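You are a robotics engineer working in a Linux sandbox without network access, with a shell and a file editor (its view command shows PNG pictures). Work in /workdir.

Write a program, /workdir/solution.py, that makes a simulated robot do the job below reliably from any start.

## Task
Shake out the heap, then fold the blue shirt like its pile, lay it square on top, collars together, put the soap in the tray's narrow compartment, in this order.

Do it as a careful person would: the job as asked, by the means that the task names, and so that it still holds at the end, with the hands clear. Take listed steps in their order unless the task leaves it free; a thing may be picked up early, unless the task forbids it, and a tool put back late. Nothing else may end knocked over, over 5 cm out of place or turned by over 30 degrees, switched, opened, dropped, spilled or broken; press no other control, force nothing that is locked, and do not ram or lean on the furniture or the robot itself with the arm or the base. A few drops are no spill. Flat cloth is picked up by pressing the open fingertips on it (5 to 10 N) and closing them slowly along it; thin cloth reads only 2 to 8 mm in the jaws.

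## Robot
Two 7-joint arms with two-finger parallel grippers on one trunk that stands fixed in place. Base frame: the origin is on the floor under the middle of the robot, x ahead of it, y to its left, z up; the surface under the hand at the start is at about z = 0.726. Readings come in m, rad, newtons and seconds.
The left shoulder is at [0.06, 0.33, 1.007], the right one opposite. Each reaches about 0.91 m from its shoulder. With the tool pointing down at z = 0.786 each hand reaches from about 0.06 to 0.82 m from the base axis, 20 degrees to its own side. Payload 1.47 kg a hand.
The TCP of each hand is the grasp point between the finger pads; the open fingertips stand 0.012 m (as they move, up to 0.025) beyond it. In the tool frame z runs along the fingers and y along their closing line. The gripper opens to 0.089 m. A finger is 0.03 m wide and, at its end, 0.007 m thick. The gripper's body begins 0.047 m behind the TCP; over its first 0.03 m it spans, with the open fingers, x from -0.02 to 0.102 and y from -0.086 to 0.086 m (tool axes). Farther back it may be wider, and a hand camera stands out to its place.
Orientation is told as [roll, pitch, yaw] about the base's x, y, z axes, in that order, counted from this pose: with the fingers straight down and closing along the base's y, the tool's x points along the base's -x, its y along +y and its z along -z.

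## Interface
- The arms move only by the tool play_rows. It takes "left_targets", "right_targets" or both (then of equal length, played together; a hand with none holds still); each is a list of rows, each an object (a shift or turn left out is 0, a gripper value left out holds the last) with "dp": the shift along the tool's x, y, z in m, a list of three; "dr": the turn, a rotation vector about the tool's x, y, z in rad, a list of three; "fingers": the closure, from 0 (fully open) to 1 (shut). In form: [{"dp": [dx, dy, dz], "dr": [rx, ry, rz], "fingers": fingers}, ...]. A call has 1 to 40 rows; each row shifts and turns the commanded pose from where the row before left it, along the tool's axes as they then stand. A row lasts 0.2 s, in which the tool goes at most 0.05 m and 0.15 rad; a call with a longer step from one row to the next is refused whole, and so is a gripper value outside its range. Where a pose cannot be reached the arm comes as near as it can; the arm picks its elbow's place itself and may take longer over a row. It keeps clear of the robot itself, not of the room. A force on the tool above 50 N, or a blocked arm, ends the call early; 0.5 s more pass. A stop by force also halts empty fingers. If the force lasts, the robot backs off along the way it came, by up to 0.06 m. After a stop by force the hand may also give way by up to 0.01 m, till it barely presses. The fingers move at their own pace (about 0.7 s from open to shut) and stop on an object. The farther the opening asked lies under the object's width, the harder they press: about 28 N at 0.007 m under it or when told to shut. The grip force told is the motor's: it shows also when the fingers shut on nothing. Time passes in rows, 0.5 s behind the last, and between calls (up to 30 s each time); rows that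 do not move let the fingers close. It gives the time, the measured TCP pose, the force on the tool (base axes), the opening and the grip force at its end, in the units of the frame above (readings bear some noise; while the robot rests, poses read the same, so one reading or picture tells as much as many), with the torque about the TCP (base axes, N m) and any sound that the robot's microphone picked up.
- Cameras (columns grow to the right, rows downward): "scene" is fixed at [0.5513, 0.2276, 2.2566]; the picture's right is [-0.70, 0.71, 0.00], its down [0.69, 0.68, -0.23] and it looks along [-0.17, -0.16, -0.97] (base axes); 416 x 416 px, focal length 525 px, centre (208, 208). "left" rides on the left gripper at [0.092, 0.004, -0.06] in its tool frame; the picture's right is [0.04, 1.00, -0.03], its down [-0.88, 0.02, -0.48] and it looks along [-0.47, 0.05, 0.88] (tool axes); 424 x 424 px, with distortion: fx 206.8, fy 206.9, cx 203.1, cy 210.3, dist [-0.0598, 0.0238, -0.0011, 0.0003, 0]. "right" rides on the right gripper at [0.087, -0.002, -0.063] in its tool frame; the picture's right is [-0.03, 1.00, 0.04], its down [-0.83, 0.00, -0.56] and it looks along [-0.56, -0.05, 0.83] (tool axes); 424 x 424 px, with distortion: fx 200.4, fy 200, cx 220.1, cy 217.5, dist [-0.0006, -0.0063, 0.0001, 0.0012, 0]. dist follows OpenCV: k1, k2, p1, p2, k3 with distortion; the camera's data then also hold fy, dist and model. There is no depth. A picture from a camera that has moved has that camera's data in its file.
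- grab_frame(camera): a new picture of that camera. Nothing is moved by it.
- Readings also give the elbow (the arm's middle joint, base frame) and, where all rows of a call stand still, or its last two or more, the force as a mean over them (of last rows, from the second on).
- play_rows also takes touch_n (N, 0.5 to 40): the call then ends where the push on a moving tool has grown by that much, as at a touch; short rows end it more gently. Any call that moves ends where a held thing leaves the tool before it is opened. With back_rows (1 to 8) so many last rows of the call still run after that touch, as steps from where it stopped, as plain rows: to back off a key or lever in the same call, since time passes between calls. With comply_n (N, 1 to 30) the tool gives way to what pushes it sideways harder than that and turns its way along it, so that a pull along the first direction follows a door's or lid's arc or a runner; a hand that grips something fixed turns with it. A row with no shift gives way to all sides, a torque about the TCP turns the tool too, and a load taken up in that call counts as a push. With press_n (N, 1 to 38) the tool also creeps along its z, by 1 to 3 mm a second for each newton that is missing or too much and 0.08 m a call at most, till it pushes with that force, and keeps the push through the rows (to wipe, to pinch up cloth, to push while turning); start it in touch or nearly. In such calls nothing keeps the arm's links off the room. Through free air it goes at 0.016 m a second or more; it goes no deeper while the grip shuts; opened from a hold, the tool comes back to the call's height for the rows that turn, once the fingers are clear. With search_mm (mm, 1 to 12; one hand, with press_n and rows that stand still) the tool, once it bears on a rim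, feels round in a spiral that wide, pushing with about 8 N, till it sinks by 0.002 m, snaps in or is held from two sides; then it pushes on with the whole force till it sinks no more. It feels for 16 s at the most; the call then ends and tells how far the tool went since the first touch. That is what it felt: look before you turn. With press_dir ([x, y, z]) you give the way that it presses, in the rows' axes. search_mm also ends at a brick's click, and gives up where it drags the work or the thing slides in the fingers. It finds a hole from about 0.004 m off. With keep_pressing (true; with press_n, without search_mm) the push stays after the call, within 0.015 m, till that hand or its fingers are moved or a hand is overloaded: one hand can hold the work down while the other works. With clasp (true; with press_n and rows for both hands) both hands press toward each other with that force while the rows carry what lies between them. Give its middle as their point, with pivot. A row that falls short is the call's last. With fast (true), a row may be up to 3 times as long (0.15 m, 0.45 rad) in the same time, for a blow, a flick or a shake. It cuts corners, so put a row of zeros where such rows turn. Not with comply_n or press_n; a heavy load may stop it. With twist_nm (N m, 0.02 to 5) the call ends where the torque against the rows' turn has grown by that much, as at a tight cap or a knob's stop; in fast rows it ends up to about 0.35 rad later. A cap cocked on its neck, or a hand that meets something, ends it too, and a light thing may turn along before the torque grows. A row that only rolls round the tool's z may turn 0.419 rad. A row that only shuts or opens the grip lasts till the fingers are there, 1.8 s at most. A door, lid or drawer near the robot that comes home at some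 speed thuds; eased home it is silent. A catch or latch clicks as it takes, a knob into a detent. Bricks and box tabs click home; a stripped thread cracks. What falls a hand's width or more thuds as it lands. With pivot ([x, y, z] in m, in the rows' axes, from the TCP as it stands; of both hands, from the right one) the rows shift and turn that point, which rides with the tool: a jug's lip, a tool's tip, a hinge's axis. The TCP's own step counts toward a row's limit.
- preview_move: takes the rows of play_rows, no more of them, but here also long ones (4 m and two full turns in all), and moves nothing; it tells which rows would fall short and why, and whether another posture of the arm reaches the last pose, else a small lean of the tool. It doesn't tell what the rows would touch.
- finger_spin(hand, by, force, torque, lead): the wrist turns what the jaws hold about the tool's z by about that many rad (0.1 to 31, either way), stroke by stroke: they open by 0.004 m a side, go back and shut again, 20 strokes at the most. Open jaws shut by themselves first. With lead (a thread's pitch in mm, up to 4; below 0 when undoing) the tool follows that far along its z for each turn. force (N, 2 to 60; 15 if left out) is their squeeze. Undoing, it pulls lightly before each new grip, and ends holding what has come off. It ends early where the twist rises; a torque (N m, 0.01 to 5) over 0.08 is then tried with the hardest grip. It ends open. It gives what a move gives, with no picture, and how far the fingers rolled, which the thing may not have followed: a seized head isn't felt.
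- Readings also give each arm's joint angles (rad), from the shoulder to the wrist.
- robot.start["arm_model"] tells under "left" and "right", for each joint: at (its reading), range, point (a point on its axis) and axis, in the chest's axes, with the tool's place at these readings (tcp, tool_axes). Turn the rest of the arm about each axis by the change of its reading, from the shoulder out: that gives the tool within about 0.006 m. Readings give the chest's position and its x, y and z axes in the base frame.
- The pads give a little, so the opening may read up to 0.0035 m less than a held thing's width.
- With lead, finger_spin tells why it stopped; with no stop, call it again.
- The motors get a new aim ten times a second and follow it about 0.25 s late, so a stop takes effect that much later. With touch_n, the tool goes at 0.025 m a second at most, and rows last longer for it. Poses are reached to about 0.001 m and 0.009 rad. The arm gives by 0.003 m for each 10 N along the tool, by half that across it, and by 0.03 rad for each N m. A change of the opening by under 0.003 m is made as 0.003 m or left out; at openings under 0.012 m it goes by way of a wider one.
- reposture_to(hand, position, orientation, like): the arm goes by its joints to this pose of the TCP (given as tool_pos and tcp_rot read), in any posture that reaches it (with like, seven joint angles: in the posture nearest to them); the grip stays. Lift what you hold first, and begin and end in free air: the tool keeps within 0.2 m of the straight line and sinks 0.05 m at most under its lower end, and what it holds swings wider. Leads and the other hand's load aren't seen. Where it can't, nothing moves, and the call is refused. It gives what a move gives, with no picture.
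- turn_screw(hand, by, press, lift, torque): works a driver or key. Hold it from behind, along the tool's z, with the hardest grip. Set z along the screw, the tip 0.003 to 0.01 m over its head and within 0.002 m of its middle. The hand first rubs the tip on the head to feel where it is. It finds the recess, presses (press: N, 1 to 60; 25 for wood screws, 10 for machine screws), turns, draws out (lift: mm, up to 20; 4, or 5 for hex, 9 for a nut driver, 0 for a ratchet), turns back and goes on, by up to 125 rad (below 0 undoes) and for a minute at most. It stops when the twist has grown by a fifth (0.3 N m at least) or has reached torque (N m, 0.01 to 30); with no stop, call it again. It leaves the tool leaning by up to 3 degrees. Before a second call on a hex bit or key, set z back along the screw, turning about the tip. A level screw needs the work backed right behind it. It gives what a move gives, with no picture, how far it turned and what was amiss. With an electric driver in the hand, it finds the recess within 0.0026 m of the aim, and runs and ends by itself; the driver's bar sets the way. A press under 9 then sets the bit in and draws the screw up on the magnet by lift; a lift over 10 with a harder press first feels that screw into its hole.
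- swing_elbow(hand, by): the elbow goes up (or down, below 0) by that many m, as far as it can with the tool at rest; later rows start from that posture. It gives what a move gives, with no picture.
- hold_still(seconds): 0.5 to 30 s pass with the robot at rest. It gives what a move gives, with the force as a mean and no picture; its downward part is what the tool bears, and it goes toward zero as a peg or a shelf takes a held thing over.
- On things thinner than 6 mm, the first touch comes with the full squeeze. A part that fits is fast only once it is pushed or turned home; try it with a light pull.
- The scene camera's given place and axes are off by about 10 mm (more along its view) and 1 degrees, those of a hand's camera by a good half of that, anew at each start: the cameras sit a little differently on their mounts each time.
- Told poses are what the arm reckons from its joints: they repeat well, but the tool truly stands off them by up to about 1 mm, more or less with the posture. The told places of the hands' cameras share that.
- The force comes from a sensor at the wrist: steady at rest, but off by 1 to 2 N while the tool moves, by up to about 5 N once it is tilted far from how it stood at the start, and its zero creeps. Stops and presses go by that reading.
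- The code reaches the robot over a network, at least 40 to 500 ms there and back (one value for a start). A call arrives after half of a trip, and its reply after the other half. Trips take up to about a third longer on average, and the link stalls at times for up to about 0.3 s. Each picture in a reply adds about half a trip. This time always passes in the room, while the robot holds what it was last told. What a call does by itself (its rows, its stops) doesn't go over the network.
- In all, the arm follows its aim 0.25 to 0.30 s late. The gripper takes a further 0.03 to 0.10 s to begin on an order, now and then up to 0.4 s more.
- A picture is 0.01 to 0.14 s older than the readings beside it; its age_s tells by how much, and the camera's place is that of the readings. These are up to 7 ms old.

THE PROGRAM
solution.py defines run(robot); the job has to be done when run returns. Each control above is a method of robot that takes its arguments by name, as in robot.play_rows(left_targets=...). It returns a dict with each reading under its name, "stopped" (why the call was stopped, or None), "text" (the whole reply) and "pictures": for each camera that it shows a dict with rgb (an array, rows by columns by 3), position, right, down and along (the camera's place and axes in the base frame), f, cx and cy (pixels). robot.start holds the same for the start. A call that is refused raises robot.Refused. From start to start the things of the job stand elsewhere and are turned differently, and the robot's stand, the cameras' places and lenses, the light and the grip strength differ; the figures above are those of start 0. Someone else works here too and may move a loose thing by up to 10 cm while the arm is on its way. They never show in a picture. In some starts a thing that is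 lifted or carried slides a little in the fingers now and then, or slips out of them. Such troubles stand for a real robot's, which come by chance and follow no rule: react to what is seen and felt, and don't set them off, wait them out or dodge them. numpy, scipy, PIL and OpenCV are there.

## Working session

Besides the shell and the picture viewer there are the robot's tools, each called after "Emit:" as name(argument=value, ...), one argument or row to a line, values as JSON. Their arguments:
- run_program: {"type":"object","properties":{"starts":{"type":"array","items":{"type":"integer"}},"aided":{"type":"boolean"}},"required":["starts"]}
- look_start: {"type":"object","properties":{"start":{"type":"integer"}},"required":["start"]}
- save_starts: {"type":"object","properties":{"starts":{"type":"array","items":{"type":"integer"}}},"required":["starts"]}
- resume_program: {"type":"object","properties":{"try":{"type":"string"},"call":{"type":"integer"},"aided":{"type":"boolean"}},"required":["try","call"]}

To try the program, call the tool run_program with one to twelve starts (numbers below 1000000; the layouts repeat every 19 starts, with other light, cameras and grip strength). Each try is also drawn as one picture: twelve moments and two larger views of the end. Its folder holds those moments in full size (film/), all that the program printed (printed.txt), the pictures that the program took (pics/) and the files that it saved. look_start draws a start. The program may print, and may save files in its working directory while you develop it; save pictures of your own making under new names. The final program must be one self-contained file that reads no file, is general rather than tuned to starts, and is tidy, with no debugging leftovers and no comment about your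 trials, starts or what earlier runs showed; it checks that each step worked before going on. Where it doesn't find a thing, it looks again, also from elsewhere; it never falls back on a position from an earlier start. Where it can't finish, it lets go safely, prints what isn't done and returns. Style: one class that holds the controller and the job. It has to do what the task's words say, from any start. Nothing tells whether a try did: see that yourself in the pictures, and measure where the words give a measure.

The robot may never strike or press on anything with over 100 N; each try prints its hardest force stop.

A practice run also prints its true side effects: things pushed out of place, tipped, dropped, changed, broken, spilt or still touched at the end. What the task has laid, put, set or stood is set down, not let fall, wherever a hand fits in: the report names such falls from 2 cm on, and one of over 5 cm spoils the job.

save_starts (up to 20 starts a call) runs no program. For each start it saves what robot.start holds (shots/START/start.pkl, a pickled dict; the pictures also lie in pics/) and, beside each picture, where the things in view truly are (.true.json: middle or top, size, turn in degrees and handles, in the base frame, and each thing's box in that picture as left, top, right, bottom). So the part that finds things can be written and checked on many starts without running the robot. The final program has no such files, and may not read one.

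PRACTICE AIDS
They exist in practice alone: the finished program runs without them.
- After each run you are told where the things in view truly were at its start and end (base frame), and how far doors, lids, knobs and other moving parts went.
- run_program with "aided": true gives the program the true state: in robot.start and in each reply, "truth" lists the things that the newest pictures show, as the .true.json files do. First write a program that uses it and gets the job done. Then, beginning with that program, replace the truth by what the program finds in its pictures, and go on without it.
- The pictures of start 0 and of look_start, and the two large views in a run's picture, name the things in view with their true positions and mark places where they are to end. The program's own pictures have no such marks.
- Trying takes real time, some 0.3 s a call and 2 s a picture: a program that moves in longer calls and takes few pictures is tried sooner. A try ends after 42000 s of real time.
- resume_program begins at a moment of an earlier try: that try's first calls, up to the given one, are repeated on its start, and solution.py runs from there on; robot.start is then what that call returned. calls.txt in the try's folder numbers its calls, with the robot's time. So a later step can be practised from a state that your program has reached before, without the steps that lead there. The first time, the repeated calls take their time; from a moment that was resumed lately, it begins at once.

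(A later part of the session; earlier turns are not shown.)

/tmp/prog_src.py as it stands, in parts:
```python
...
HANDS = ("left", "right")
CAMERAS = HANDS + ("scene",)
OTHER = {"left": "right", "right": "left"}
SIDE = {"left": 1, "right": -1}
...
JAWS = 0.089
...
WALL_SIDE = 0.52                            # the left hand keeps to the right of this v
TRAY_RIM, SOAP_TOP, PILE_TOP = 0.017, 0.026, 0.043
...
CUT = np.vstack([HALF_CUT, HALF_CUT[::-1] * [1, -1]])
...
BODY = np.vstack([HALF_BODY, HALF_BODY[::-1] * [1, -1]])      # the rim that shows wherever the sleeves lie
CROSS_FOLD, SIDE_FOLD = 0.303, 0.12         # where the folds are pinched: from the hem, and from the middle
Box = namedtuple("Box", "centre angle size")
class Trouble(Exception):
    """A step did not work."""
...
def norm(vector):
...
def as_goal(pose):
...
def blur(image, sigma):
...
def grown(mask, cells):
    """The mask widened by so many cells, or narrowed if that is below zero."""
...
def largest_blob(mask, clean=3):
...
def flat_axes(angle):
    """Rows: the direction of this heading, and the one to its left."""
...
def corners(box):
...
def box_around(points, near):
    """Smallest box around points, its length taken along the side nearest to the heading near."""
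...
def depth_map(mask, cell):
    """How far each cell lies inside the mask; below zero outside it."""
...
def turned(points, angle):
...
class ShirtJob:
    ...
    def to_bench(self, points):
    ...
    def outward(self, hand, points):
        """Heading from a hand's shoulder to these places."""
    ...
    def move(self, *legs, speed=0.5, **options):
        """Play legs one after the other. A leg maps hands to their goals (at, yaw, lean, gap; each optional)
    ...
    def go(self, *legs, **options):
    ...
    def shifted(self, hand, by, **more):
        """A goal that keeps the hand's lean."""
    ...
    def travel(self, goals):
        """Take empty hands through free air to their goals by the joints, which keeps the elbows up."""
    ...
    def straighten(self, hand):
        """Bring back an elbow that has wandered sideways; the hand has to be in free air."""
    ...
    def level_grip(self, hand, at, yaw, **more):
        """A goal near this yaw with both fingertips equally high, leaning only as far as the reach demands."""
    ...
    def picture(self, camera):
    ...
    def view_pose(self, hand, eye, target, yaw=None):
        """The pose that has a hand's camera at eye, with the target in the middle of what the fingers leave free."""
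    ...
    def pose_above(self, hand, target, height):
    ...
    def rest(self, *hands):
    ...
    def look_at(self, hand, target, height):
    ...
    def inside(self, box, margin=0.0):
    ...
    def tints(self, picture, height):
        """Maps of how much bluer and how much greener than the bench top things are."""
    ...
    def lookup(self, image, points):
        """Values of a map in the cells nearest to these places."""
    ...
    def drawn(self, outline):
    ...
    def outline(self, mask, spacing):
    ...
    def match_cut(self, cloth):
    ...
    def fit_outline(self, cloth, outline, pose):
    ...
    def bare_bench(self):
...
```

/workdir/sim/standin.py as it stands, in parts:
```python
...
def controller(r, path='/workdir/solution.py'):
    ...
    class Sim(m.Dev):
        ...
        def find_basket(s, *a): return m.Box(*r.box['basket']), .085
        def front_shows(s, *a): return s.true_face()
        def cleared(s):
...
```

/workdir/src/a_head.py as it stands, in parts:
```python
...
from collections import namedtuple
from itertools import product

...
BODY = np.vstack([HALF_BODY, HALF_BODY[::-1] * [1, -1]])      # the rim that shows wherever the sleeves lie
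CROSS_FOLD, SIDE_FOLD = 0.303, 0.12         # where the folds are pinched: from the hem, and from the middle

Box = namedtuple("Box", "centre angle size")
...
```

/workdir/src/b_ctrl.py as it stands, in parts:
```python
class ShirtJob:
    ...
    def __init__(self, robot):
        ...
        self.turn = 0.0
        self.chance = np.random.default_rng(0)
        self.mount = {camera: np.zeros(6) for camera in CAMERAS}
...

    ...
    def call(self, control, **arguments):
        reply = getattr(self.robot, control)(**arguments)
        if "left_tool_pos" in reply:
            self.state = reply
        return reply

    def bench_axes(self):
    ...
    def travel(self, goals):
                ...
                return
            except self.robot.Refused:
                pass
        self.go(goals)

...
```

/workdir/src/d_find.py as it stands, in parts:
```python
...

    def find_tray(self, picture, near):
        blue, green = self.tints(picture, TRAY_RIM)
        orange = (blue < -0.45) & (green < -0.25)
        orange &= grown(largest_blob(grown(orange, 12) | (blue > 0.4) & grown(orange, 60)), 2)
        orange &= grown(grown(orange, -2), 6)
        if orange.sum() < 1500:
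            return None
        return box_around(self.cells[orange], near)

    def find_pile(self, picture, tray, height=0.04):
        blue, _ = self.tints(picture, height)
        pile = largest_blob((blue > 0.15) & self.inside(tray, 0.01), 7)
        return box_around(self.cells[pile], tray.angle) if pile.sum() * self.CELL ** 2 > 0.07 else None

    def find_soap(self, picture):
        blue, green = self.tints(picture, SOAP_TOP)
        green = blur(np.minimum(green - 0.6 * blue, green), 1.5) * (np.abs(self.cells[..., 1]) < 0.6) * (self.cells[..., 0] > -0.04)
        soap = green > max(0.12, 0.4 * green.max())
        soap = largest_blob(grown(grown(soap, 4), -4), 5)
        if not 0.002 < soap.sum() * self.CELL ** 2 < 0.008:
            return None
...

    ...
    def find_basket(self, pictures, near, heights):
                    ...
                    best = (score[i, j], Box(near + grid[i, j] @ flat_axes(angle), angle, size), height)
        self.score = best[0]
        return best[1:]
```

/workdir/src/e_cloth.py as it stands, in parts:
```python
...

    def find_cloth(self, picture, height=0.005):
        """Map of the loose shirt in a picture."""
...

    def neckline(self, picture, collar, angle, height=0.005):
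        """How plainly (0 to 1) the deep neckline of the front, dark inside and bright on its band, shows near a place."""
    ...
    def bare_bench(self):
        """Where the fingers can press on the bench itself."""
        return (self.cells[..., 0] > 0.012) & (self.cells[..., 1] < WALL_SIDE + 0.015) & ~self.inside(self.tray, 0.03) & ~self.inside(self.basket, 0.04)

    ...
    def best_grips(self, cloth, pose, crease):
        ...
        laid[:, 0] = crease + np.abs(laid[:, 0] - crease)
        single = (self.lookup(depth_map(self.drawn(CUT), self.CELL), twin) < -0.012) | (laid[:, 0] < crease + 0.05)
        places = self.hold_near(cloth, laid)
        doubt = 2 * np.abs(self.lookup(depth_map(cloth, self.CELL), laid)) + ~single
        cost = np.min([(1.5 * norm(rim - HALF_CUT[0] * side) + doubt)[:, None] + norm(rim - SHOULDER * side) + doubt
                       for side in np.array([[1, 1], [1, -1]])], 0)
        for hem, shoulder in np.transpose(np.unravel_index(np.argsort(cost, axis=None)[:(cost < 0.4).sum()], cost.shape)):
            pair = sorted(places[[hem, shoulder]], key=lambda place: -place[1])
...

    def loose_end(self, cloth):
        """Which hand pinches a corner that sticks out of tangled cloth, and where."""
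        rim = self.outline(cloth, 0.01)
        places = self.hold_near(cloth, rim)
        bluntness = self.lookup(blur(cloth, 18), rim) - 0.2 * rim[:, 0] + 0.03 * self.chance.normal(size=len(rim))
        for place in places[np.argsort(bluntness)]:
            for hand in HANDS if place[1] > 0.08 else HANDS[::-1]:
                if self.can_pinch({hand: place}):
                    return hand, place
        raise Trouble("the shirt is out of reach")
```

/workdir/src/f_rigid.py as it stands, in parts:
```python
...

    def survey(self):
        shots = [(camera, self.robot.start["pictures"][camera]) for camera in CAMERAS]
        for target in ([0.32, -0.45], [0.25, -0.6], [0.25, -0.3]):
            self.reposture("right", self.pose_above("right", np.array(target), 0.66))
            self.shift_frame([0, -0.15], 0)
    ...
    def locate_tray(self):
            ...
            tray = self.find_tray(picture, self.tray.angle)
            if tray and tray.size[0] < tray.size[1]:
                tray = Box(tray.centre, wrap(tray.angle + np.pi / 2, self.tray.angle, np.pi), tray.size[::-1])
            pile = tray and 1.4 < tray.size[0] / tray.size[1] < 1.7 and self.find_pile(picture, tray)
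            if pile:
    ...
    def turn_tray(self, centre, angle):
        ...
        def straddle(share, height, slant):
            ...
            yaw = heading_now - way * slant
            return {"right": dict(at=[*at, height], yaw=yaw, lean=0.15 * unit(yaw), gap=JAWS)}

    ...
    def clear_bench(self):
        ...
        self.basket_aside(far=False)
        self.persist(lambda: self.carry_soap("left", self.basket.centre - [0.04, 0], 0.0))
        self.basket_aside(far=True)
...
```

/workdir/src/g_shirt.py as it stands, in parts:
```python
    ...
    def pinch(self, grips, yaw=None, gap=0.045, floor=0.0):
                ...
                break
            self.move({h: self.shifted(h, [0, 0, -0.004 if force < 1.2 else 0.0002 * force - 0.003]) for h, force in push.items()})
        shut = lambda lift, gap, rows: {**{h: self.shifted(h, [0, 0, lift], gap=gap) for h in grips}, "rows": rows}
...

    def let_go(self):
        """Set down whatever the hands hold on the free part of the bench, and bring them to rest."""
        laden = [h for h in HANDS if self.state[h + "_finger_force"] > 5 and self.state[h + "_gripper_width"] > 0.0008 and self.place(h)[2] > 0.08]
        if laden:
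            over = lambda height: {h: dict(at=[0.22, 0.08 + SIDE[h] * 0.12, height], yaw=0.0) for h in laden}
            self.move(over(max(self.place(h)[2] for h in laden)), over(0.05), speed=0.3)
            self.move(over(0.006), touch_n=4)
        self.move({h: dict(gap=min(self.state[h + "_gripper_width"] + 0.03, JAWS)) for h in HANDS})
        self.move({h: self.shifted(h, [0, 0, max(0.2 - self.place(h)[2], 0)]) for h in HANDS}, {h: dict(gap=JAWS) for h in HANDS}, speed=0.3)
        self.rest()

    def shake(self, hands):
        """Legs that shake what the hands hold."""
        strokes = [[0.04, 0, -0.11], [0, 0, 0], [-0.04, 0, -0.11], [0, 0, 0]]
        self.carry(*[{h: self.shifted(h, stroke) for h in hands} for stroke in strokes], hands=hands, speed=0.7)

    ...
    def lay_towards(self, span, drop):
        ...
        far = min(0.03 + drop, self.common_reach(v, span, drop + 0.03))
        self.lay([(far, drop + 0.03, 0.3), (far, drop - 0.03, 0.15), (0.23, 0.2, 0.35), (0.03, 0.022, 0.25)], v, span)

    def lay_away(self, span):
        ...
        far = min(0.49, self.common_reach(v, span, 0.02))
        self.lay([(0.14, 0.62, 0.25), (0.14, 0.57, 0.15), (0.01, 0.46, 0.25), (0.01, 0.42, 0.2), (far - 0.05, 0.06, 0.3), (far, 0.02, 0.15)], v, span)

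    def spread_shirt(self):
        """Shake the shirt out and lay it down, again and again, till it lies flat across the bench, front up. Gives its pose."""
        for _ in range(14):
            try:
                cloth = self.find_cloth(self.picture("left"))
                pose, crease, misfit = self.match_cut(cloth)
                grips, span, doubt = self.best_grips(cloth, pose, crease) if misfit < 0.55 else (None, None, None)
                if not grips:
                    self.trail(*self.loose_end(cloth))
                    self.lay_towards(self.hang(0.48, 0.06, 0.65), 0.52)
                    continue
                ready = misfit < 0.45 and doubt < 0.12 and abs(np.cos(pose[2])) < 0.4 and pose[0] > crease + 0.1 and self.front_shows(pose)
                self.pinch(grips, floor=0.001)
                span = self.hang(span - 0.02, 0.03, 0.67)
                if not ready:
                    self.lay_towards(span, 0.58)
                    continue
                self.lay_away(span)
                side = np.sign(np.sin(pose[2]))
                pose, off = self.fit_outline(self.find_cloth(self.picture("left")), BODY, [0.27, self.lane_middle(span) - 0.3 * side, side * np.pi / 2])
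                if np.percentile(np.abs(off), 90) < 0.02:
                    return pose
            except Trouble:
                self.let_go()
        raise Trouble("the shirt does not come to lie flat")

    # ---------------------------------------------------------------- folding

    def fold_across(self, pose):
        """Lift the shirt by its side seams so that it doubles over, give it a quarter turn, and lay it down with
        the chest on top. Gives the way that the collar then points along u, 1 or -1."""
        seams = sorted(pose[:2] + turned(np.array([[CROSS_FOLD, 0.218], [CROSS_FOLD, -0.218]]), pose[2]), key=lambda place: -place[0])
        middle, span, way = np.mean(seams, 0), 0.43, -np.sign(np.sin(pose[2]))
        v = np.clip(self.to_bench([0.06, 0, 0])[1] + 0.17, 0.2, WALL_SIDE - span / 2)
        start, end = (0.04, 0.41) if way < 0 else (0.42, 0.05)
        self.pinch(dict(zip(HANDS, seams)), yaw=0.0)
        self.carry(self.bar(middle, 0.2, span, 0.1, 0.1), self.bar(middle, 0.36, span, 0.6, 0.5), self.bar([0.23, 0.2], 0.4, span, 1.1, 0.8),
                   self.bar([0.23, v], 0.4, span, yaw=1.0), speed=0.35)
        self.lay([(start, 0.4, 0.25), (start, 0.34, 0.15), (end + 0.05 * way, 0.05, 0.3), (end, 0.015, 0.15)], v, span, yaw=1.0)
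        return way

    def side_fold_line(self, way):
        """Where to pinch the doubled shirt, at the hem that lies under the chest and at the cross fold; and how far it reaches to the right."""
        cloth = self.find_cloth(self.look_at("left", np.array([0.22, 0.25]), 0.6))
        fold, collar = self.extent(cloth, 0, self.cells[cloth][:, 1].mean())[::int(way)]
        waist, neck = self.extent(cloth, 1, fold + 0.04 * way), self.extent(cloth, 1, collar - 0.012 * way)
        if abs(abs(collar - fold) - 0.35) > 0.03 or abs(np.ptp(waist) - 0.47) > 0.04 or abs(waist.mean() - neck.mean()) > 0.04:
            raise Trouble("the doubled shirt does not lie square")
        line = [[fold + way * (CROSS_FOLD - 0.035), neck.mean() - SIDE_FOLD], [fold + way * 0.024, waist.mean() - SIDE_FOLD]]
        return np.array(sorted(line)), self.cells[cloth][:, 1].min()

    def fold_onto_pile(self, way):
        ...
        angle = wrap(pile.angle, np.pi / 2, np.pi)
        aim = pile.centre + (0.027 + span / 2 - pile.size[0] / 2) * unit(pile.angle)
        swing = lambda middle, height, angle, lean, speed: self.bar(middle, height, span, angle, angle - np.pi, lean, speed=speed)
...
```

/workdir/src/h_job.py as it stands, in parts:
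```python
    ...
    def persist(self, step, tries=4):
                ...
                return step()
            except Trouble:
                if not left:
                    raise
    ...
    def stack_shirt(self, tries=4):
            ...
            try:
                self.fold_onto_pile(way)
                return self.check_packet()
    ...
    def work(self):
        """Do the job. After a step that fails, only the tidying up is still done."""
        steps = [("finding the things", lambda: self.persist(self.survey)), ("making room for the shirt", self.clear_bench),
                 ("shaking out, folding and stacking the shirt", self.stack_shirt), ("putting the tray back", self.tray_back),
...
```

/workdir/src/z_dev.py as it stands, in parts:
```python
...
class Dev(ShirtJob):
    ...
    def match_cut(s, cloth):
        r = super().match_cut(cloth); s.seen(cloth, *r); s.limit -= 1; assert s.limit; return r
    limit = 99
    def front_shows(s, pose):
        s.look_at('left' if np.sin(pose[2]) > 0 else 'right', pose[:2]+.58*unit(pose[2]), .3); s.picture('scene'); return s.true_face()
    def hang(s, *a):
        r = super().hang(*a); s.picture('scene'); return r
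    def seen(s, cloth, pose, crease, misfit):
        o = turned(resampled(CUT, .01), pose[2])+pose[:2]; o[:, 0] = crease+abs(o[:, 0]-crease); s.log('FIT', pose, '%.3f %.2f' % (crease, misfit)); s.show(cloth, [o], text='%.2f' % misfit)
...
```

```bash
cd /workdir; cat >> dbg/ed.py <<'E'
def rep(*pairs):
    """replace wherever it stands in src; report misses and go on"""
    import glob
    for a, b in zip(pairs[::2], pairs[1::2]):
        hits = [(p, open(p).read()) for p in glob.glob('/workdir/src/[a-z]_*.py')]; hits = [(p, s) for p, s in hits if a in s]
        if len(hits) != 1 or hits[0][1].count(a) != 1: print('MISS', [(p, s.count(a)) for p, s in hits], a[:80]); continue
        open(hits[0][0], 'w').write(hits[0][1].replace(a, b))
E
./ed <<'E'
rep('''CROSS_FOLD, SIDE_FOLD = 0.303, 0.12         # where the folds are pinched: from the hem, and from the middle
''','''SHIRT_LENGTH = 0.675
''',
'''        self.chance = ''','''        self.tray = self.tray_home = self.pile = self.basket = self.basket_home = self.basket_rim = self.soap_place = None
        self.chance = ''','''        reply = getattr(self.robot, control)(**arguments)
''','''        try:
            reply = getattr(self.robot, control)(**arguments)
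        except self.robot.Refused as refusal:
            raise Trouble(str(refusal)) from refusal
''','''            except self.robot.Refused:
                pass''','''            except Trouble:
                pass''','        self.score = best[0]\n','','from itertools','from contextlib import suppress\nfrom itertools')
put('''
    def find_tray(self, picture, near):
        """The tray's box. Once its size is known, it is placed by its narrow compartment, which no shirt hides."""
        blue, green = self.tints(picture, TRAY_RIM)
        orange = (blue < -0.45) & (green < -0.25)
        orange &= grown(largest_blob(grown(orange, 12) | (blue > 0.4) & grown(orange, 60)), 2)
        orange &= grown(grown(orange, -2), 6)
        if orange.sum() < 1500:
            return None
        seen = box_around(self.cells[orange], near)
        if not self.tray_home:
            return seen
        missing = self.tray_home.size - seen.size
        if abs(missing[1]) > 0.03 or missing[0] < -0.03:
            return None
        return Box(seen.centre + missing[0] / 2 * unit(seen.angle), seen.angle, self.tray_home.size)
''')
rep('''            if tray and tray.size[0] < tray.size[1]:
                tray = Box(tray.centre, wrap(tray.angle + np.pi / 2, self.tray.angle, np.pi), tray.size[::-1])
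''','','''    def survey(self):
''','''    def survey(self):
        """Look round with both hands, calibrate the cameras, and find the bench, the tray and the basket."""
        self.mount, self.tray_home = {camera: np.zeros(6) for camera in CAMERAS}, None
''','lean=0.15 * unit(yaw), gap=JAWS','lean=0.25 * unit(yaw), gap=JAWS',
'self.carry_soap("left", self.basket.centre - [0.04, 0], 0.0)','self.carry_soap("left", [self.basket.centre - [0.04, 0]], 0.12)','0.002 < soap.sum()','0.001 < soap.sum()')
put('''
    def carry_soap(self, hand, route, height, yaw=0.0, tilt=0.0):
        """Take the soap across its width, carry it along a route at this height, set it down at the end, and see that
        it lies there. The fingers lean to their left by tilt."""
        def over(place, height, yaw=yaw, **more):
            goal = self.level_grip(hand, [*place, height], yaw, **more)
            return {hand: {**goal, "lean": goal["lean"] + tilt * unit(yaw + np.pi / 2)}}

        def check_grip():
            if not 0.019 < self.state[hand + "_gripper_width"] < 0.06:
                raise Trouble("the soap is not in the jaws")

        soap, target = self.locate_soap(hand), np.array(route[-1])
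        grip = lambda height: over(soap.centre, height, wrap(soap.angle, -0.7, np.pi), gap=0.072)
        self.travel(grip(0.15))
        self.go(grip(0.035), speed=0.2)
        self.go(grip(0.01), touch_n=6)
        self.move({hand: dict(gap=0.015)})
        check_grip()
        self.go({hand: self.shifted(hand, [0, 0, height - 0.01])}, *[over(place, height) for place in route], over(target, 0.032), speed=0.24)
        check_grip()
        self.move(over(target, 0.006), touch_n=3)
        self.soap_place = target
        self.move({hand: dict(gap=self.state[hand + "_gripper_width"] + 0.012)})
        self.move({hand: self.shifted(hand, [0, 0, 0.14])}, {hand: dict(gap=JAWS)}, speed=0.2)
        if (np.abs(flat_axes(yaw) @ (self.locate_soap(hand).centre - target)) > [0.035, 0.013]).any():
            raise Trouble("the soap does not lie where it was set")
''')
put('''
    def tray_back(self):
        self.put_tray(self.tray_home.centre, self.tray_home.angle)

    def basket_back(self):
        self.put_basket(corners(self.basket_home)[2], self.basket_home.angle)
        self.rest()

    def store_soap(self):
        """Pass the soap from the basket to the right hand by way of the bench. That hand brings it along the narrow
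        compartment, leaning away from the pile."""
        self.basket_aside(far=False)
        self.soap_place = self.basket.centre - [0.04, 0]
        self.persist(lambda: self.carry_soap("left", [[0.19, self.to_bench([0.06, 0, 0])[1]]], 0.12))
        self.travel({"left": as_goal(self.pose_above("left", self.basket.centre, 0.55))})
        self.locate_tray()
        route = self.tray.centre + np.array([[0.039 - self.tray.size[0] / 2, side] for side in (0.24, -0.07)]) @ flat_axes(self.tray.angle)
        self.persist(lambda: self.carry_soap("right", route, 0.048, self.tray.angle - np.pi / 2, 0.15))
        self.rest("right")
''','clear_bench')
rep('~self.inside(self.tray, 0.03)','~self.inside(self.tray, 0.042)',
'''        doubt = 2 * np.abs(self.lookup(depth_map(cloth, self.CELL), laid)) + ~single
''','''        doubt = 2 * np.abs(self.lookup(depth_map(cloth, self.CELL), laid)) + np.where(laid[:, 0] < crease + 0.06, 0.1, ~single)
''','''(self.lookup(depth_map(self.drawn(CUT), self.CELL), twin) < -0.012) | (laid[:, 0] < crease + 0.05)''','''self.lookup(depth_map(self.drawn(CUT), self.CELL), twin) < -0.012''',
'(cost < 0.4)','(cost < 0.45)')
put('''
    def loose_end(self, cloth):
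        """Which hand pinches a corner that sticks out of tangled cloth, where and how high. A shirt that is
        not on the bench is felt for on the pile."""
        if not cloth.any():
            return "right", self.pile.centre, PILE_TOP + 0.006
        rim = self.outline(cloth, 0.01)
        places = self.hold_near(cloth, rim)
        bluntness = self.lookup(blur(cloth, 18), rim) - 0.2 * rim[:, 0] + 0.03 * self.chance.normal(size=len(rim))
        for place in places[np.argsort(bluntness)]:
            for hand in HANDS if place[1] > 0.08 else HANDS[::-1]:
                if self.can_pinch({hand: place}):
                    return hand, place, 0.006
        raise Trouble("the shirt is out of reach")
''')
put('''
    def locate_shirt(self):
        """Map of the loose shirt from the first camera that sees enough of it on the bench; else an empty one."""
        for camera in CAMERAS:
            cloth = self.find_cloth(self.picture(camera))
            if (grown(cloth, -12) & self.bare_bench()).any():
                return cloth
        return np.zeros_like(cloth)
''','find_cloth')
rep('-0.004 if force < 1.2 else 0.0002 * force - 0.003','-0.004 if force < 1.2 else 0.00045 * (force - 8)')
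put('''
    def let_go(self):
        """Set down whatever the hands hold on the free part of the bench, and bring them to rest."""
        laden = [h for h in HANDS if self.state[h + "_finger_force"] > 5 and self.state[h + "_gripper_width"] > 0.0008 and self.place(h)[2] > 0.08]
        with suppress(Trouble):
            if laden:
                over = lambda height: {h: dict(at=[0.25, 0.14 + SIDE[h] * 0.13 * (len(laden) - 1), height], yaw=0.0) for h in laden}
                aside = {h: dict(at=[0.2, 0.1 + SIDE[h] * 0.36, 0.5], yaw=0.0) for h in HANDS}
                self.move({**aside, **over(max(self.place(h)[2] for h in laden))}, over(0.05), speed=0.3)
                self.move(over(0.006), touch_n=4)
        with suppress(Trouble):
            self.move({h: dict(gap=min(self.state[h + "_gripper_width"] + 0.03, JAWS)) for h in HANDS})
            self.move({h: self.shifted(h, [0, 0, max(0.2 - self.place(h)[2], 0)]) for h in HANDS}, {h: dict(gap=JAWS) for h in HANDS}, speed=0.3)
            self.rest()
''')
put('''
    def trail(self, hand, place, floor):
        """Hoist the shirt, trail its lowest end on the bench, and pinch that with the other hand."""
        other, side = OTHER[hand], SIDE[hand]
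        top = self.hoist(hand, place, floor)
        end = top + [0, 0.46 * side, -0.46]
        self.carry({hand: dict(at=end, yaw=self.outward(hand, end))}, hands=[hand], speed=0.35)
        cloth = self.find_cloth(self.picture(other)) & (side * (self.cells[..., 1] - top[1]) < 0.28)
        if not cloth.any():
            raise Trouble("the shirt's end is not found")
        points = self.cells[cloth]
        self.pinch({other: self.hold_near(cloth, points[norm(points - end[:2]).argmax()])}, floor=0.003)
''')
put('''
    def hoist(self, hand, place, floor):
        """Lift the shirt clear of the bench in one hand and shake it, with the other hand watching. Gives the hand's place."""
        other, side = OTHER[hand], SIDE[hand]
        top = np.array([0.24, 0.11 - 0.11 * side, 0.82])
        self.travel({other: as_goal(self.view_pose(other, np.array([0.16, top[1] - 0.24 * side, 0.5]), top[:2] + [0.05, 0], 0.5 * side))})
        self.pinch({hand: place}, floor=floor)
        self.carry({hand: self.shifted(hand, [0, 0, 0.2])}, {hand: dict(at=top, yaw=self.outward(hand, top))}, hands=[hand])
        self.shake([hand])
        return top
''','shake')
rep('''        """Legs that shake what the hands hold."""
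''','')
put('''
    def spread_shirt(self):
        """Shake the shirt out and lay it down, again and again, till it lies flat across the bench, front up. Gives its pose."""
        other_face = 1.0
        for _ in range(10):
            cloth, grips = self.locate_shirt(), None
            if cloth.sum() * self.CELL ** 2 > 0.14:
                pose, crease, misfit = self.match_cut(cloth)
                if misfit < 0.55:
                    grips, span, doubt = self.best_grips(cloth, pose, crease)
            if not grips:
                self.trail(*self.loose_end(cloth))
                self.lay_towards(self.hang(0.48, 0.06, 0.65), 0.52)
                continue
            ready = misfit < 0.45 and doubt < 0.15 and abs(np.cos(pose[2])) < 0.4 and min(place[0] for place in grips.values()) > crease + 0.25
            if ready:
                face = self.collar_shows("left" if np.sin(pose[2]) > 0 else "right", pose[:2] + SHIRT_LENGTH * unit(pose[2]), pose[2])
                ready, other_face = face > min(0.55, other_face + 0.15), face
            self.pinch(grips, floor=0.001)
            span = self.hang(span - 0.02, 0.03, 0.67)
            if not ready:
                self.lay_towards(span, 0.58)
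                continue
            self.lay_away(span)
            side = np.sign(np.sin(pose[2]))
            pose, off = self.fit_outline(self.locate_shirt(), BODY, [0.27, self.lane_middle(span) - 0.3 * side, side * np.pi / 2])
            if np.percentile(np.abs(off), 90) < 0.02:
                return pose
        raise Trouble("the shirt does not come to lie flat")
''')
put('''
    def collar_shows(self, hand, collar, angle, height=0.005):
        """Look at the collar from close by: how plainly its front shows."""
        return self.neckline(self.look_at(hand, collar - 0.08 * unit(angle), 0.3 + height), collar, angle, height)
''','neckline')
put('''
    def fold_across(self, pose):
        """Lift the shirt by its side seams so that it doubles over to the pile's length, give it a quarter turn, and lay
        it down with the chest on top. Gives the way that the collar then points along u, 1 or -1."""
        seams = sorted(pose[:2] + turned(np.array([[SHIRT_LENGTH - self.pile.size[0], side] for side in (0.218, -0.218)]), pose[2]), key=lambda place: -place[0])
        middle, span, way = np.mean(seams, 0), self.SPAN, -np.sign(np.sin(pose[2]))
        v = np.clip(self.to_bench([0.06, 0, 0])[1] + 0.17, 0.2, WALL_SIDE - 0.02 - span / 2)
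        start, end = (0.04, 0.40) if way < 0 else (0.41, 0.05)
        self.pinch(dict(zip(HANDS, seams)), yaw=0.0)
        taken = {h: self.pose(h) for h in HANDS}

        def swing(middle, height, angle, speed):
            leg = self.bar(middle, height, span, angle, speed=speed)
            for h in HANDS:
                leg[h].update(yaw=taken[h][3] + self.TWIST * angle, lean=turned(taken[h][4:], angle) * self.KEEP)
            return leg

        self.carry(swing(middle, 0.2, 0.1, 0.35), swing(middle, 0.36, 0.6, 0.35), swing([0.23, 0.2], 0.4, 1.1, 0.35), swing([0.23, v], 0.4, np.pi / 2, 0.35))
        path = [(start, 0.4, 0.25), (start, 0.33, 0.15), (end + 0.05 * way, 0.05, 0.3), (end, 0.015, 0.15)]
        self.lay(*[swing([u, v], height, np.pi / 2, speed) for u, height, speed in path])
        self.side_fold_line(way)
        return way
''')
put('''
    def lay(self, *legs):
        for h in HANDS:
            self.straighten(h)
        self.carry(*legs)
        self.release()
''')
rep('''        self.lay([(far, drop + 0.03, 0.3), (far, drop - 0.03, 0.15), (0.23, 0.2, 0.35), (0.03, 0.022, 0.25)], v, span)
''','''        path = [(far, drop + 0.03, 0.3), (far, drop - 0.03, 0.15), (0.23, 0.2, 0.35), (0.03, 0.022, 0.25)]
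        self.lay(*[self.bar([u, v], height, span, speed=speed) for u, height, speed in path])
''','''        self.lay([(0.14, 0.62, 0.25), (0.14, 0.57, 0.15), (0.01, 0.46, 0.25), (0.01, 0.42, 0.2), (far - 0.05, 0.06, 0.3), (far, 0.02, 0.15)], v, span)
''','''        path = [(0.14, 0.62, 0.25), (0.14, 0.57, 0.15), (0.01, 0.46, 0.25), (0.01, 0.42, 0.2), (far - 0.05, 0.06, 0.3), (far, 0.02, 0.15)]
        self.lay(*[self.bar([u, v], height, span, speed=speed) for u, height, speed in path])
''','''        fold, collar = self.extent(cloth, 0, self.cells[cloth][:, 1].mean())[::int(way)]
''','''        fold, collar = self.extent(cloth, 0, self.extent(cloth, 1, 0.22).mean())[::int(way)]
''','abs(abs(collar - fold) - 0.35) > 0.03','abs(abs(collar - fold) + 0.012 - self.pile.size[0]) > 0.02',
'''        line = [[fold + way * (CROSS_FOLD - 0.035), neck.mean() - SIDE_FOLD], [fold + way * 0.024, waist.mean() - SIDE_FOLD]]
''','''        hem, aside = SHIRT_LENGTH - 0.012 - abs(collar - fold), self.pile.size[1] / 2 - 0.019
        line = [[fold + way * (hem - 0.04), neck.mean() - aside], [fold + way * 0.024, waist.mean() - aside]]
''','(0.027 + span / 2','(0.023 + span / 2')
put('''
    def check_packet(self):
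        """See that the folded shirt keeps within the pile's edges, with its collar in the middle over the pile's."""
        pile, height = self.pile, PILE_TOP + 0.015
        blue, _ = self.tints(self.look_at("right", pile.centre, 0.55), height)
        packet = largest_blob((blue > 0.25) & self.inside(pile, 0.12), 5)
        if (packet & ~self.inside(pile, 0.02)).sum() > 10:
            raise Trouble("the folded shirt sticks out over its pile")
        if self.collar_shows("right", pile.centre + pile.size[0] / 2 * unit(pile.angle), pile.angle, height) < 0.4:
            raise Trouble("the collar does not show in the middle")
        self.rest("right")

    def take_back(self):
        """Lift the shirt from wherever it lies, set it down on the free part of the bench, and put the tray back."""
        hand, place, floor = self.loose_end(self.locate_shirt())
        self.hoist(hand, place, floor)
        self.carry(*[{hand: dict(at=[0.25, 0.23, height])} for height in (0.7, 0.05)], hands=[hand], speed=0.35)
        self.release(hand)
        self.rest()
        self.tray_back()
''','fold_onto_pile')
rep('''    def front_shows(s, pose):
        s.look_at('left' if np.sin(pose[2]) > 0 else 'right', pose[:2]+.58*unit(pose[2]), .3); s.picture('scene'); return s.true_face()
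    def hang(s, *a):
        r = super().hang(*a); s.picture('scene'); return r
''','''    SPAN, TWIST, KEEP = 0.435, 1.0, 1.0
    def neckline(s, *a):
        r = super().neckline(*a); s.log('NECK %.2f' % r, 'blue shirt' in s.truth and s.true_face())
        return float(s.true_face() or a[3] > .02) if s.stand_in else r
    stand_in = False
    def check_packet(s):
        s.picture('right'); s.show(lines=[corners(s.pile)], height=.058); super().check_packet()
    def loose_end(s, cloth):
        r = super().loose_end(cloth); s.show(cloth, pts=[r[1]]); s.limit -= 1; assert s.limit > 0; return r
''','assert s.limit; return r','assert s.limit > 0; return r')
sub('/workdir/sim/standin.py','def front_shows(s, *a): return s.true_face()','stand_in = True')
E
cd dbg; python3 - <<'E'
from h import *
for r,ns in (('022_12',(169,177,-1)),('022_3',(161,169,-1))):
    for n in ns:
        c,p,tr=at(r,n); T=tr['orange van tray']; print(r,n,c.find_tray(p,c.tray.angle),c.to_bench(T['centre'])[:2],'%.3f'%wrap(np.radians(T['yaw']+90)-c.turn,c.tray.angle,np.pi))
for r,ns in (('022_0',(96,118,137,155)),('022_3',(97,111,128)),('022_12',(99,116,135))):
    for n in ns:
        c,p,tr=at(r,n); cl=c.find_cloth(p); pose,cr,m=c.match_cut(cl); print(r,n,'%.2f %.3f'%(m,cl.sum()*4e-6),c.best_grips(cl,pose,cr))
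E
```

```text
022_12 169 Box(centre=array([ 0.285, -0.426]), angle=np.float64(0.0), size=array([0.518, 0.332])) [ 0.284 -0.425] 0.001
022_12 177 Box(centre=array([ 0.181, -0.366]), angle=np.float64(-1.5461099823810551), size=array([0.518, 0.332])) [ 0.18  -0.365] -1.552
022_12 -1 Box(centre=array([ 0.182, -0.367]), angle=np.float64(-1.545801534231364), size=array([0.518, 0.332])) [ 0.18  -0.365] -1.552
022_3 161 Box(centre=array([ 0.325, -0.389]), angle=np.float64(-0.023805064877836735), size=array([0.457, 0.296])) [ 0.327 -0.387] -0.033
022_3 169 Box(centre=array([ 0.178, -0.308]), angle=np.float64(-1.5490606192272407), size=array([0.457, 0.296])) [ 0.179 -0.307] -1.552
022_3 -1 Box(centre=array([ 0.174, -0.307]), angle=np.float64(-1.5707963267948963), size=array([0.457, 0.296])) [ 0.179 -0.307] -1.552
022_0 96 0.20 0.228 ({'left': array([0.432, 0.18 ]), 'right': array([ 0.064, -0.188])}, np.float64(0.4894970798162192), np.float64(0.10345882264191232))
022_0 118 0.23 0.315 ({'left': array([0.424, 0.484]), 'right': array([ 0.464, -0.074])}, np.float64(0.5374884578350875), np.float64(0.038646421958151614))
022_0 137 0.38 0.275 ({'left': array([0.5  , 0.428]), 'right': array([ 0.524, -0.124])}, np.float64(0.5202112923564037), np.float64(0.0498583806095949))
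022_0 155 0.25 0.292 ({'left': array([0.408, 0.434]), 'right': array([ 0.39 , -0.126])}, np.float64(0.5374884578350875), np.float64(0.04188362099641875))
022_3 97 0.23 0.224 ({'left': array([0.056, 0.502]), 'right': array([0.43 , 0.146])}, np.float64(0.4787406038884539), np.float64(0.13137395781479388))
022_3 111 0.27 0.295 ({'left': array([0.396, 0.436]), 'right': array([ 0.442, -0.122])}, np.float64(0.5386866925566238), np.float64(0.06330293740021949))
022_3 128 0.26 0.301 ({'left': array([0.404, 0.452]), 'right': array([ 0.434, -0.11 ])}, np.float64(0.5386866925566238), np.float64(0.03855253939392929))
022_12 99 0.25 0.219 ({'left': array([0.04 , 0.524]), 'right': array([0.442, 0.12 ])}, np.float64(0.5448333597460927), np.float64(0.15135751476015624))
022_12 116 0.27 0.291 ({'left': array([0.4  , 0.406]), 'right': array([ 0.408, -0.152])}, np.float64(0.5387337253449425), np.float64(0.05176155588604121))
022_12 135 0.27 0.299 ({'left': array([0.41 , 0.428]), 'right': array([ 0.428, -0.14 ])}, np.float64(0.5387337253449425), np.float64(0.0469739580807796))
```

```bash
cd /workdir; ./ed <<'E'
rep('''        single = self.lookup(depth_map(self.drawn(CUT), self.CELL), twin) < -0.012
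''','''        near = laid[:, 0] < crease + 0.05
        single = (self.lookup(depth_map(self.drawn(CUT), self.CELL), twin) < -0.012) | near
''','np.where(laid[:, 0] < crease + 0.06, 0.1, ~single)','~single','''for side in np.array([[1, 1], [1, -1]])], 0)
''','''for side in np.array([[1, 1], [1, -1]])], 0) + 0.3 * np.outer(near, near)
''')
E
cd sim; sed -n 11,87p standin.py; time python3 r1.py '
c.cleared(); sd=1 if r.i%2 else -1
r.c.flat((.27,.13-.31*sd),sd*np.pi/2); r.c.run(.3)
way=c.fold_across(np.array([.27,.13-.31*sd,sd*np.pi/2])); c.fold_onto_pile(way)
try: c.check_packet()
except Trouble as e: print(e)
c.tray_back(); c.store_soap(); c.basket_back(); c.picture("right"); c.show()' '[(6,0),(11,0)]'
```

```text
class Robot(Mock):
    def __init__(s, i, seed=0, **par):
        s.start = pickle.load(open(f'/workdir/shots/{i}/start.pkl', 'rb')); L = pickle.load(open('/workdir/sim/layouts2.pkl', 'rb'))[i]
        s.o, s.a = L['origin'], L['turn']; s.B = Rot.from_rotvec([0, 0, s.a]).as_matrix(); s.tray = s.base([.3, -.41, 0])[:2]
        s.box = {k: list(L[k]) for k in ('tray', 'soap', 'basket')}; s.home = {k: list(v) for k, v in s.box.items()}
        s.q = {h: np.array(s.start[h+'_joint angles']) for h in M}; s.w = {h: .089 for h in M}; s.t = 0; s.n = 0; s.warn = {}; s.active = 0
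        s.cam = {}
        for h in M:
            p, R = fk(h, s.q[h])[:2]; c = s.start['pictures'][h]; s.cam[h] = {k: R.T@(np.array(c[k])-p*(k == 'position')) for k in ('position', 'right', 'down', 'along')}
        s.r = r = np.random.RandomState(seed); s.c = C.Cloth(**{**dict(muc=r.uniform(.4, .7), mut=r.uniform(.4, .6), bend=r.uniform(1.5e-6, 4e-6), th=.0035), **par})
        X[:] = pickle.load(open(f'/workdir/sim/data/{seed%200}.pkl', 'rb'))[0][0]; X[:N, :2] += [.02, .02]
        s.held = {h: None for h in M}; s.gap = dict(s.w); s.wake = 0; s.lag = {}; s.film = None; s.solids()
    def base(s, p): return np.asarray(p, float)@s.B.T+s.o
    def tip(s, h): p, R = fk(h, s.q[h])[:2]; return (p+.025*R[:, 2]-s.o)@s.B, s.B.T@R
    def pile(s): t = s.box['tray']; return t[0]+.028*unit(t[1]), t[1], np.array([.35, .286])
    def solids(s):
        t, p, b = s.box['tray'], s.pile(), s.box['basket']; s.c.boxes([(t[0], t[1], t[2]/2-.01, .016, .4), (p[0], p[1], p[2]/2, .043, .6), (b[0], b[1], b[2]/2-.04, .05, .3)])
    def floor(s, p):
        b = s.pile(); f = .043*(abs(ax(b[1])@(p[:2]-b[0])) < b[2]/2).all()
        return f+min(.0005*((np.linalg.norm(X[:N, :2]-p[:2], axis=1) < .02) & (X[:N, 2] < f+.05)).sum(), .006)
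    def push(s, h): p = s.tip(h)[0]; return max(s.floor(p)-p[2]-.013*(s.w[h]/.089)**4, 0)*3300 if not s.held[h] else 0
    def reply(s, text=''):
        r = super().reply(text)
        for h in M: r[h+'_wrist_force'] = (s.B@(s.c.force(h)+[0, 0, s.push(h)])).tolist(); r[h+'_finger_force'] = 28*(bool(s.held[h]) or s.w[h] < .001)
        return r
    def jaws(s, h, want):
        p, R = s.tip(h); yaw = np.arctan2(R[1, 1], R[0, 1])+np.pi/2
        if s.held[h]:
            if want > s.w[h]+.004: s.c.release(h); s.wake = .6*(s.held[h][0] == 'cloth'); s.held[h] = None; s.gap[h] = s.w[h] = want
            return
        if want > .035: s.gap[h] = want
        b = s.box['basket']; rel = lambda k: (k, ax(yaw)@(s.box[k][0]-p[:2]), s.box[k][1]-yaw)
        if want < .046 < s.w[h] and p[2] < .024 and np.linalg.norm(p[:2]-s.box['soap'][0]) < .02: s.held[h] = rel('soap'); want = .046
        elif want < .002 < s.w[h]:
            if .02 < p[2] < .085 and abs((ax(b[1])@(p[:2]-b[0]))[1]+b[2][1]/2) < .02 and abs((ax(b[1])@(p[:2]-b[0]))[0]) < .14: s.held[h] = rel('basket'); want = .003
            elif p[2] < s.floor(p)+.02 and s.c.pinch(h, p, R, min(s.gap[h], .05)-.005):
                s.held[h] = ('cloth',); want = .004; s.lag[h] = [p, p]
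        s.w[h] = want
    def follow(s, dt):
        goals = {}
        for h in M:
            p, R = s.tip(h); yaw = np.arctan2(R[1, 1], R[0, 1])+np.pi/2; k = s.held[h]; t = s.box['tray']
            if k and k[0] == 'cloth': l = s.lag[h]; g = 1-.6**(dt/.04); l[0] = l[0]+g*(p-l[0]); l[1] = l[1]+g*(l[0]-l[1]); goals[h] = (l[1], R)
            elif k:
                b = s.box[k[0]]; so = s.box['soap']; loc = ax(b[1])@(so[0]-b[0]); a0 = b[1]; b[:2] = p[:2]+k[1]@ax(yaw), wrap(yaw+k[2])
                if k[0] == 'basket' and (abs(loc) < b[2]/2).all(): so[:2] = b[0]+loc@ax(b[1]), so[1]+b[1]-a0
            elif p[2] < .003 and s.w[h] > .08 and np.linalg.norm(p[:2]-t[0]+(t[2][0]/2-.003)*unit(t[1])) < .025:
                d = wrap(yaw-t[1]); s.side = getattr(s, 'side', 0) if abs(d) < .6 else np.sign(d)
                if d*s.side < .36: t[1] = wrap(yaw-.33*s.side); t[0] = p[:2]+(t[2][0]/2-.003)*unit(t[1])
        if goals or s.wake > 0:
            s.solids(); s.c.run(dt, goals); s.wake -= dt; s.active += dt
        s.t += dt
    def play_rows(s, fast=False, touch_n=None, **k):
        s.n += 1; hs = [h for h in M if h+'_targets' in k]; cur = {h: fk(h, s.q[h])[:2] for h in hs}; stop = None; short = False
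        assert 1 <= len(k[hs[0]+'_targets']) <= 40
        for i in range(len(k[hs[0]+'_targets'])):
            dt = .2; qs = {h: [] for h in hs}
            for h in hs:
                row = k[h+'_targets'][i]; p, R = cur[h]; dp = np.array(row['dp']); dr = np.array(row['dr']); q = s.q[h]
                assert np.linalg.norm(dp) <= (.15 if fast else .05) and np.linalg.norm(dr) <= (.45 if fast else .15), (dp, dr)
                for u in (.25, .5, .75, 1):
                    cur[h] = p+R@dp*u, R@Rot.from_rotvec(dr*u).as_matrix(); q = ik(h, q, *cur[h]); qs[h].append(q)
                e = np.linalg.norm(fk(h, q)[0]-cur[h][0]); short |= e > .02
                if e > .004: s.flag(h[0]+'short', e)
                if abs(s.q[h]-q).max() > .8: s.flag(h[0]+'whip', abs(s.q[h]-q).max())
                dt = max(dt, abs(s.q[h]-q).max()/1.5)
                if 'fingers' in row: assert 0 <= row['fingers'] <= 1; s.jaws(h, .089*(1-row['fingers']))
            for j in range(4):
                for h in hs: s.q[h] = qs[h][j]
                s.follow(dt/4)
                if max(s.push(h) for h in hs) > (touch_n or 50): stop = 'stopped by force'; break
            s.check()
            if s.film is not None and s.c.grips: s.film.append((s.n, X.copy()))
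            if stop or short: break
        for j in range(14): s.follow(.048)
        s.t += .3
        return {**s.reply(), 'stopped': stop}
11 0 t=6/0 real 0  Traceback (most recent call last):
  File "/workdir/sim/r1.py", line 7, in job
    try: exec(sys.argv[1], {**vars(m), **globals(), 'c': c, 'r': r, 'm': m})
         ~~~~^^^^^^^^^^^^^^^^^^^^^^^^^^^^^^^^^^^^^^^^^^^^^^^^^^^^^^^^^^^^^^^
  File "<string>", line 2, in <module>
AttributeError: 'Robot' object has no attribute 'i'

6 0 t=6/0 real 0  Traceback (most recent call last):
  File "/workdir/sim/r1.py", line 7, in job
    try: exec(sys.argv[1], {**vars(m), **globals(), 'c': c, 'r': r, 'm': m})
         ~~~~^^^^^^^^^^^^^^^^^^^^^^^^^^^^^^^^^^^^^^^^^^^^^^^^^^^^^^^^^^^^^^^
  File "<string>", line 2, in <module>
AttributeError: 'Robot' object has no attribute 'i'

real	0m0.748s
user	0m0.784s
sys	0m0.137s
```

```bash
cd /workdir/sim; sed -i "s/'m': m})/'m': m, 'seed': seed})/" r1.py; cat > /tmp/fold.txt <<'E'
c.cleared(); sd=1 if seed%2 else -1
r.c.flat((.27,.13-.31*sd),sd*np.pi/2); r.c.run(.3)
way=c.fold_across(np.array([.27,.13-.31*sd,sd*np.pi/2])); c.fold_onto_pile(way)
try: c.check_packet()
except Trouble as e: print(e)
c.tray_back(); c.store_soap(); c.basket_back(); c.picture("right"); c.show()
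E
rm -rf /tmp/sim/*; time python3 r1.py "$(cat /tmp/fold.txt)" '[(6,0),(11,0),(6,1),(11,1),(18,0),(14,1),(12,1),(5,0)]'; python3 sh.py 4 '*'
```

```text
6 0 t=153/9 real 8 4travel/reposture:arms=0.036 5fold_across/pinch:arms=0.03 6fold_across/pinch:arms=0.013 7fold_across/pinch:arms=0.014 8fold_across/pinch:arms=0.02 9<module>/fold_across:arms=0.022 42put_tray/turn_tray:rlim7=-0.054 43put_tray/turn_tray:rlim7=-0.05 55travel/reposture:rlim7=-0.022 56put_tray/turn_tray:rlim7=-0.009 57put_tray/turn_tray:rlim7=-0.005 min(right - 0.025, 0.04) - self.tray.size[0] / 2]), -way * np.pi / 2)
    ~~~~~~~~~~~~~^^^^^^^^^^^^^^^^^^^^^^^^^^^^^^^^^^^^^^^^^^^^^^^^^^^^^^^^^^^^^^^^^^^^^^^^^^^^^^^^^^^^^^^
  File "/workdir/solution.py", line 811, in put_tray
    raise Trouble("the tray does not go to its place")
sol.Trouble: the tray does not go to its place

11 0 t=154/10 real 8 55put_tray/turn_tray:rlim7=-0.048 56put_tray/turn_tray:rlim7=-0.039 min(right - 0.025, 0.04) - self.tray.size[0] / 2]), -way * np.pi / 2)
    ~~~~~~~~~~~~~^^^^^^^^^^^^^^^^^^^^^^^^^^^^^^^^^^^^^^^^^^^^^^^^^^^^^^^^^^^^^^^^^^^^^^^^^^^^^^^^^^^^^^^
  File "/workdir/solution.py", line 811, in put_tray
    raise Trouble("the tray does not go to its place")
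sol.Trouble: the tray does not go to its place

6 1 t=38/9 real 5 4travel/reposture:arms=0.05 5fold_across/pinch:arms=0.04 6fold_across/pinch:arms=0.019 7fold_across/pinch:arms=0.021 8fold_across/pinch:arms=0.028 9<module>/fold_across:arms=0.034 ution.py", line 1191, in side_fold_line
    try: r = super().side_fold_line(way); s.log('LINE', *r[0], r[1]); return r
             ~~~~~~~~~~~~~~~~~~~~~~^^^^^
  File "/workdir/solution.py", line 1063, in side_fold_line
    raise Trouble("the doubled shirt does not lie square")
sol.Trouble: the doubled shirt does not lie square

11 1 t=37/10 real 6  ution.py", line 1191, in side_fold_line
    try: r = super().side_fold_line(way); s.log('LINE', *r[0], r[1]); return r
             ~~~~~~~~~~~~~~~~~~~~~~^^^^^
  File "/workdir/solution.py", line 1063, in side_fold_line
    raise Trouble("the doubled shirt does not lie square")
sol.Trouble: the doubled shirt does not lie square

18 0 t=158/10 real 8 12lay/release:wall=0.057 15travel/reposture:wall=0.038 min(right - 0.025, 0.04) - self.tray.size[0] / 2]), -way * np.pi / 2)
    ~~~~~~~~~~~~~^^^^^^^^^^^^^^^^^^^^^^^^^^^^^^^^^^^^^^^^^^^^^^^^^^^^^^^^^^^^^^^^^^^^^^^^^^^^^^^^^^^^^^^
  File "/workdir/solution.py", line 811, in put_tray
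    raise Trouble("the tray does not go to its place")
sol.Trouble: the tray does not go to its place

14 1 t=151/10 real 8 11fold_across/lay:wall=0.074 15travel/reposture:wall=0.042 28travel/reposture:rlim7=-0.011 29put_tray/turn_tray:rlim7=-0.004 30put_tray/turn_tray:rlim7=-0.003 42travel/reposture:rlim7=-0.0 45put_tray/turn_tray:rlim7=-0.0 45put_tray/turn_tray:rshort=0.661 45put_tray/turn_tray:rwhip=4.01 45put_tray/turn_tray:rlim3=-0.0 46let_go/let_go:rlim3=-0.0 47let_go/let_go:rlim6=-0.0 47let_go/let_go:rshort=0.005 50travel/reposture:rlim7=-0.0 53put_tray/turn_tray:rlim7=-0.0 53put_tray/turn_tray:rshort=0.411 53put_tray/turn_tray:rwhip=6.109 53put_tray/turn_tray:rlim1=-0.0 54let_go/let_go:rlim1=-0.0 55let_go/let_go:rshort=0.058 55let_go/let_go:rlim1=-0.0 min(right - 0.025, 0.04) - self.tray.size[0] / 2]), -way * np.pi / 2)
    ~~~~~~~~~~~~~^^^^^^^^^^^^^^^^^^^^^^^^^^^^^^^^^^^^^^^^^^^^^^^^^^^^^^^^^^^^^^^^^^^^^^^^^^^^^^^^^^^^^^^
  File "/workdir/solution.py", line 811, in put_tray
    raise Trouble("the tray does not go to its place")
sol.Trouble: the tray does not go to its place

12 1 t=38/9 real 7 4travel/reposture:arms=0.029 5fold_across/pinch:arms=0.033 6fold_across/pinch:arms=0.027 7fold_across/pinch:arms=0.028 8fold_across/pinch:arms=0.031 9<module>/fold_across:arms=0.024 ution.py", line 1191, in side_fold_line
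    try: r = super().side_fold_line(way); s.log('LINE', *r[0], r[1]); return r
             ~~~~~~~~~~~~~~~~~~~~~~^^^^^
  File "/workdir/solution.py", line 1063, in side_fold_line
    raise Trouble("the doubled shirt does not lie square")
sol.Trouble: the doubled shirt does not lie square

5 0 t=41/10 real 7 12lay/release:wall=0.025 15travel/reposture:wall=0.007 ution.py", line 1191, in side_fold_line
    try: r = super().side_fold_line(way); s.log('LINE', *r[0], r[1]); return r
             ~~~~~~~~~~~~~~~~~~~~~~^^^^^
  File "/workdir/solution.py", line 1063, in side_fold_line
    raise Trouble("the doubled shirt does not lie square")
sol.Trouble: the doubled shirt does not lie square

real	0m29.069s
user	0m53.977s
sys	0m0.364s
```

```bash
cd /workdir; grep -v "travel/" /tmp/sim/11_0/log.txt | sed 's/\[[-0-9]*, [-0-9]*, [-0-9]*\] //g; s/  */ /g' | cut -c1-170 | sed -n 8,36p; grep -n "def check" -A22 dbg/mock.py | head -50
```

```text
[10] lay/release 1s t=27.1 l:[0.05 0.438 0.155] w=89.0 F=[0. 0. 0.] r:[0.05 0.003 0.155] w=89.0 F=[0. 0. 0.]
[14] pic left side_fold_line/look_at 
LINE [0.074 0.096] [0.353 0.093] -0.08200000000000074
[15] pic left side_fold_line/look_at 
LINE [0.074 0.096] [0.353 0.093] -0.08200000000000074
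[17] pic right locate_tray/look_at 
 find_tray Box(centre=([ 0.293, -0.409]), angle=(0.09790030670721317), size=([0.488, 0.316]))
 find_pile Box(centre=([ 0.323, -0.406]), angle=(0.09858051966151138), size=([0.351, 0.288]))
[19] put_tray/turn_tray 0s t=46.0 r:[ 0.053 -0.432 0.02 ] w=89.0 F=[0. 0. 0.]
[20] put_tray/turn_tray 0s t=47.2 r:[ 0.053 -0.432 -0.005] w=89.0 F=[0. 0. 0.]
[21] put_tray/turn_tray 0s t=53.8 r:[ 0.175 -0.11 -0.005] w=89.0 F=[0. 0. 0.]
[22] put_tray/turn_tray 0s t=55.3 r:[ 0.175 -0.11 -0.005] w=89.0 F=[0. 0. 0.]
[23] put_tray/turn_tray 0s t=56.8 r:[ 0.175 -0.11 0.145] w=89.0 F=[0. 0. 0.]
[25] pic right locate_tray/look_at 
 find_tray Box(centre=([ 0.238, -0.341]), angle=(-1.3004709619239132), size=([0.488, 0.316]))
 find_pile Box(centre=([ 0.246, -0.369]), angle=(-1.3009471850610894), size=([0.353, 0.288]))
[27] put_tray/turn_tray 0s t=65.3 r:[ 0.174 -0.109 0.02 ] w=89.0 F=[0. 0. 0.]
[28] put_tray/turn_tray 0s t=66.4 r:[ 0.174 -0.109 -0.005] w=89.0 F=[0. 0. 0.]
[29] put_tray/turn_tray 0s t=71.4 r:[ 0.091 -0.134 -0.005] w=89.0 F=[0. 0. 0.]
[30] put_tray/turn_tray 0s t=73.0 r:[ 0.091 -0.134 -0.005] w=89.0 F=[0. 0. 0.]
[31] put_tray/turn_tray 0s t=74.4 r:[ 0.091 -0.134 0.145] w=89.0 F=[0. 0. 0.]
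[33] put_tray/turn_tray 0s t=79.1 r:[ 0.091 -0.134 0.02 ] w=89.0 F=[0. 0. 0.]
[34] put_tray/turn_tray 0s t=80.3 r:[ 0.091 -0.134 -0.005] w=89.0 F=[0. 0. 0.]
[35] put_tray/turn_tray 0s t=85.3 r:[ 0.175 -0.11 -0.005] w=89.0 F=[0. 0. 0.]
[36] put_tray/turn_tray 0s t=86.8 r:[ 0.175 -0.11 -0.005] w=89.0 F=[0. 0. 0.]
[37] put_tray/turn_tray 0s t=88.2 r:[ 0.175 -0.11 0.145] w=89.0 F=[0. 0. 0.]
[39] pic right locate_tray/look_at 
 find_tray Box(centre=([ 0.146, -0.367]), angle=(-1.3397056497883693), size=([0.488, 0.316]))
 find_pile Box(centre=([ 0.152, -0.396]), angle=(-1.3390794740370642), size=([0.352, 0.288]))grep: dbg/mock.py: No such file or directory
```

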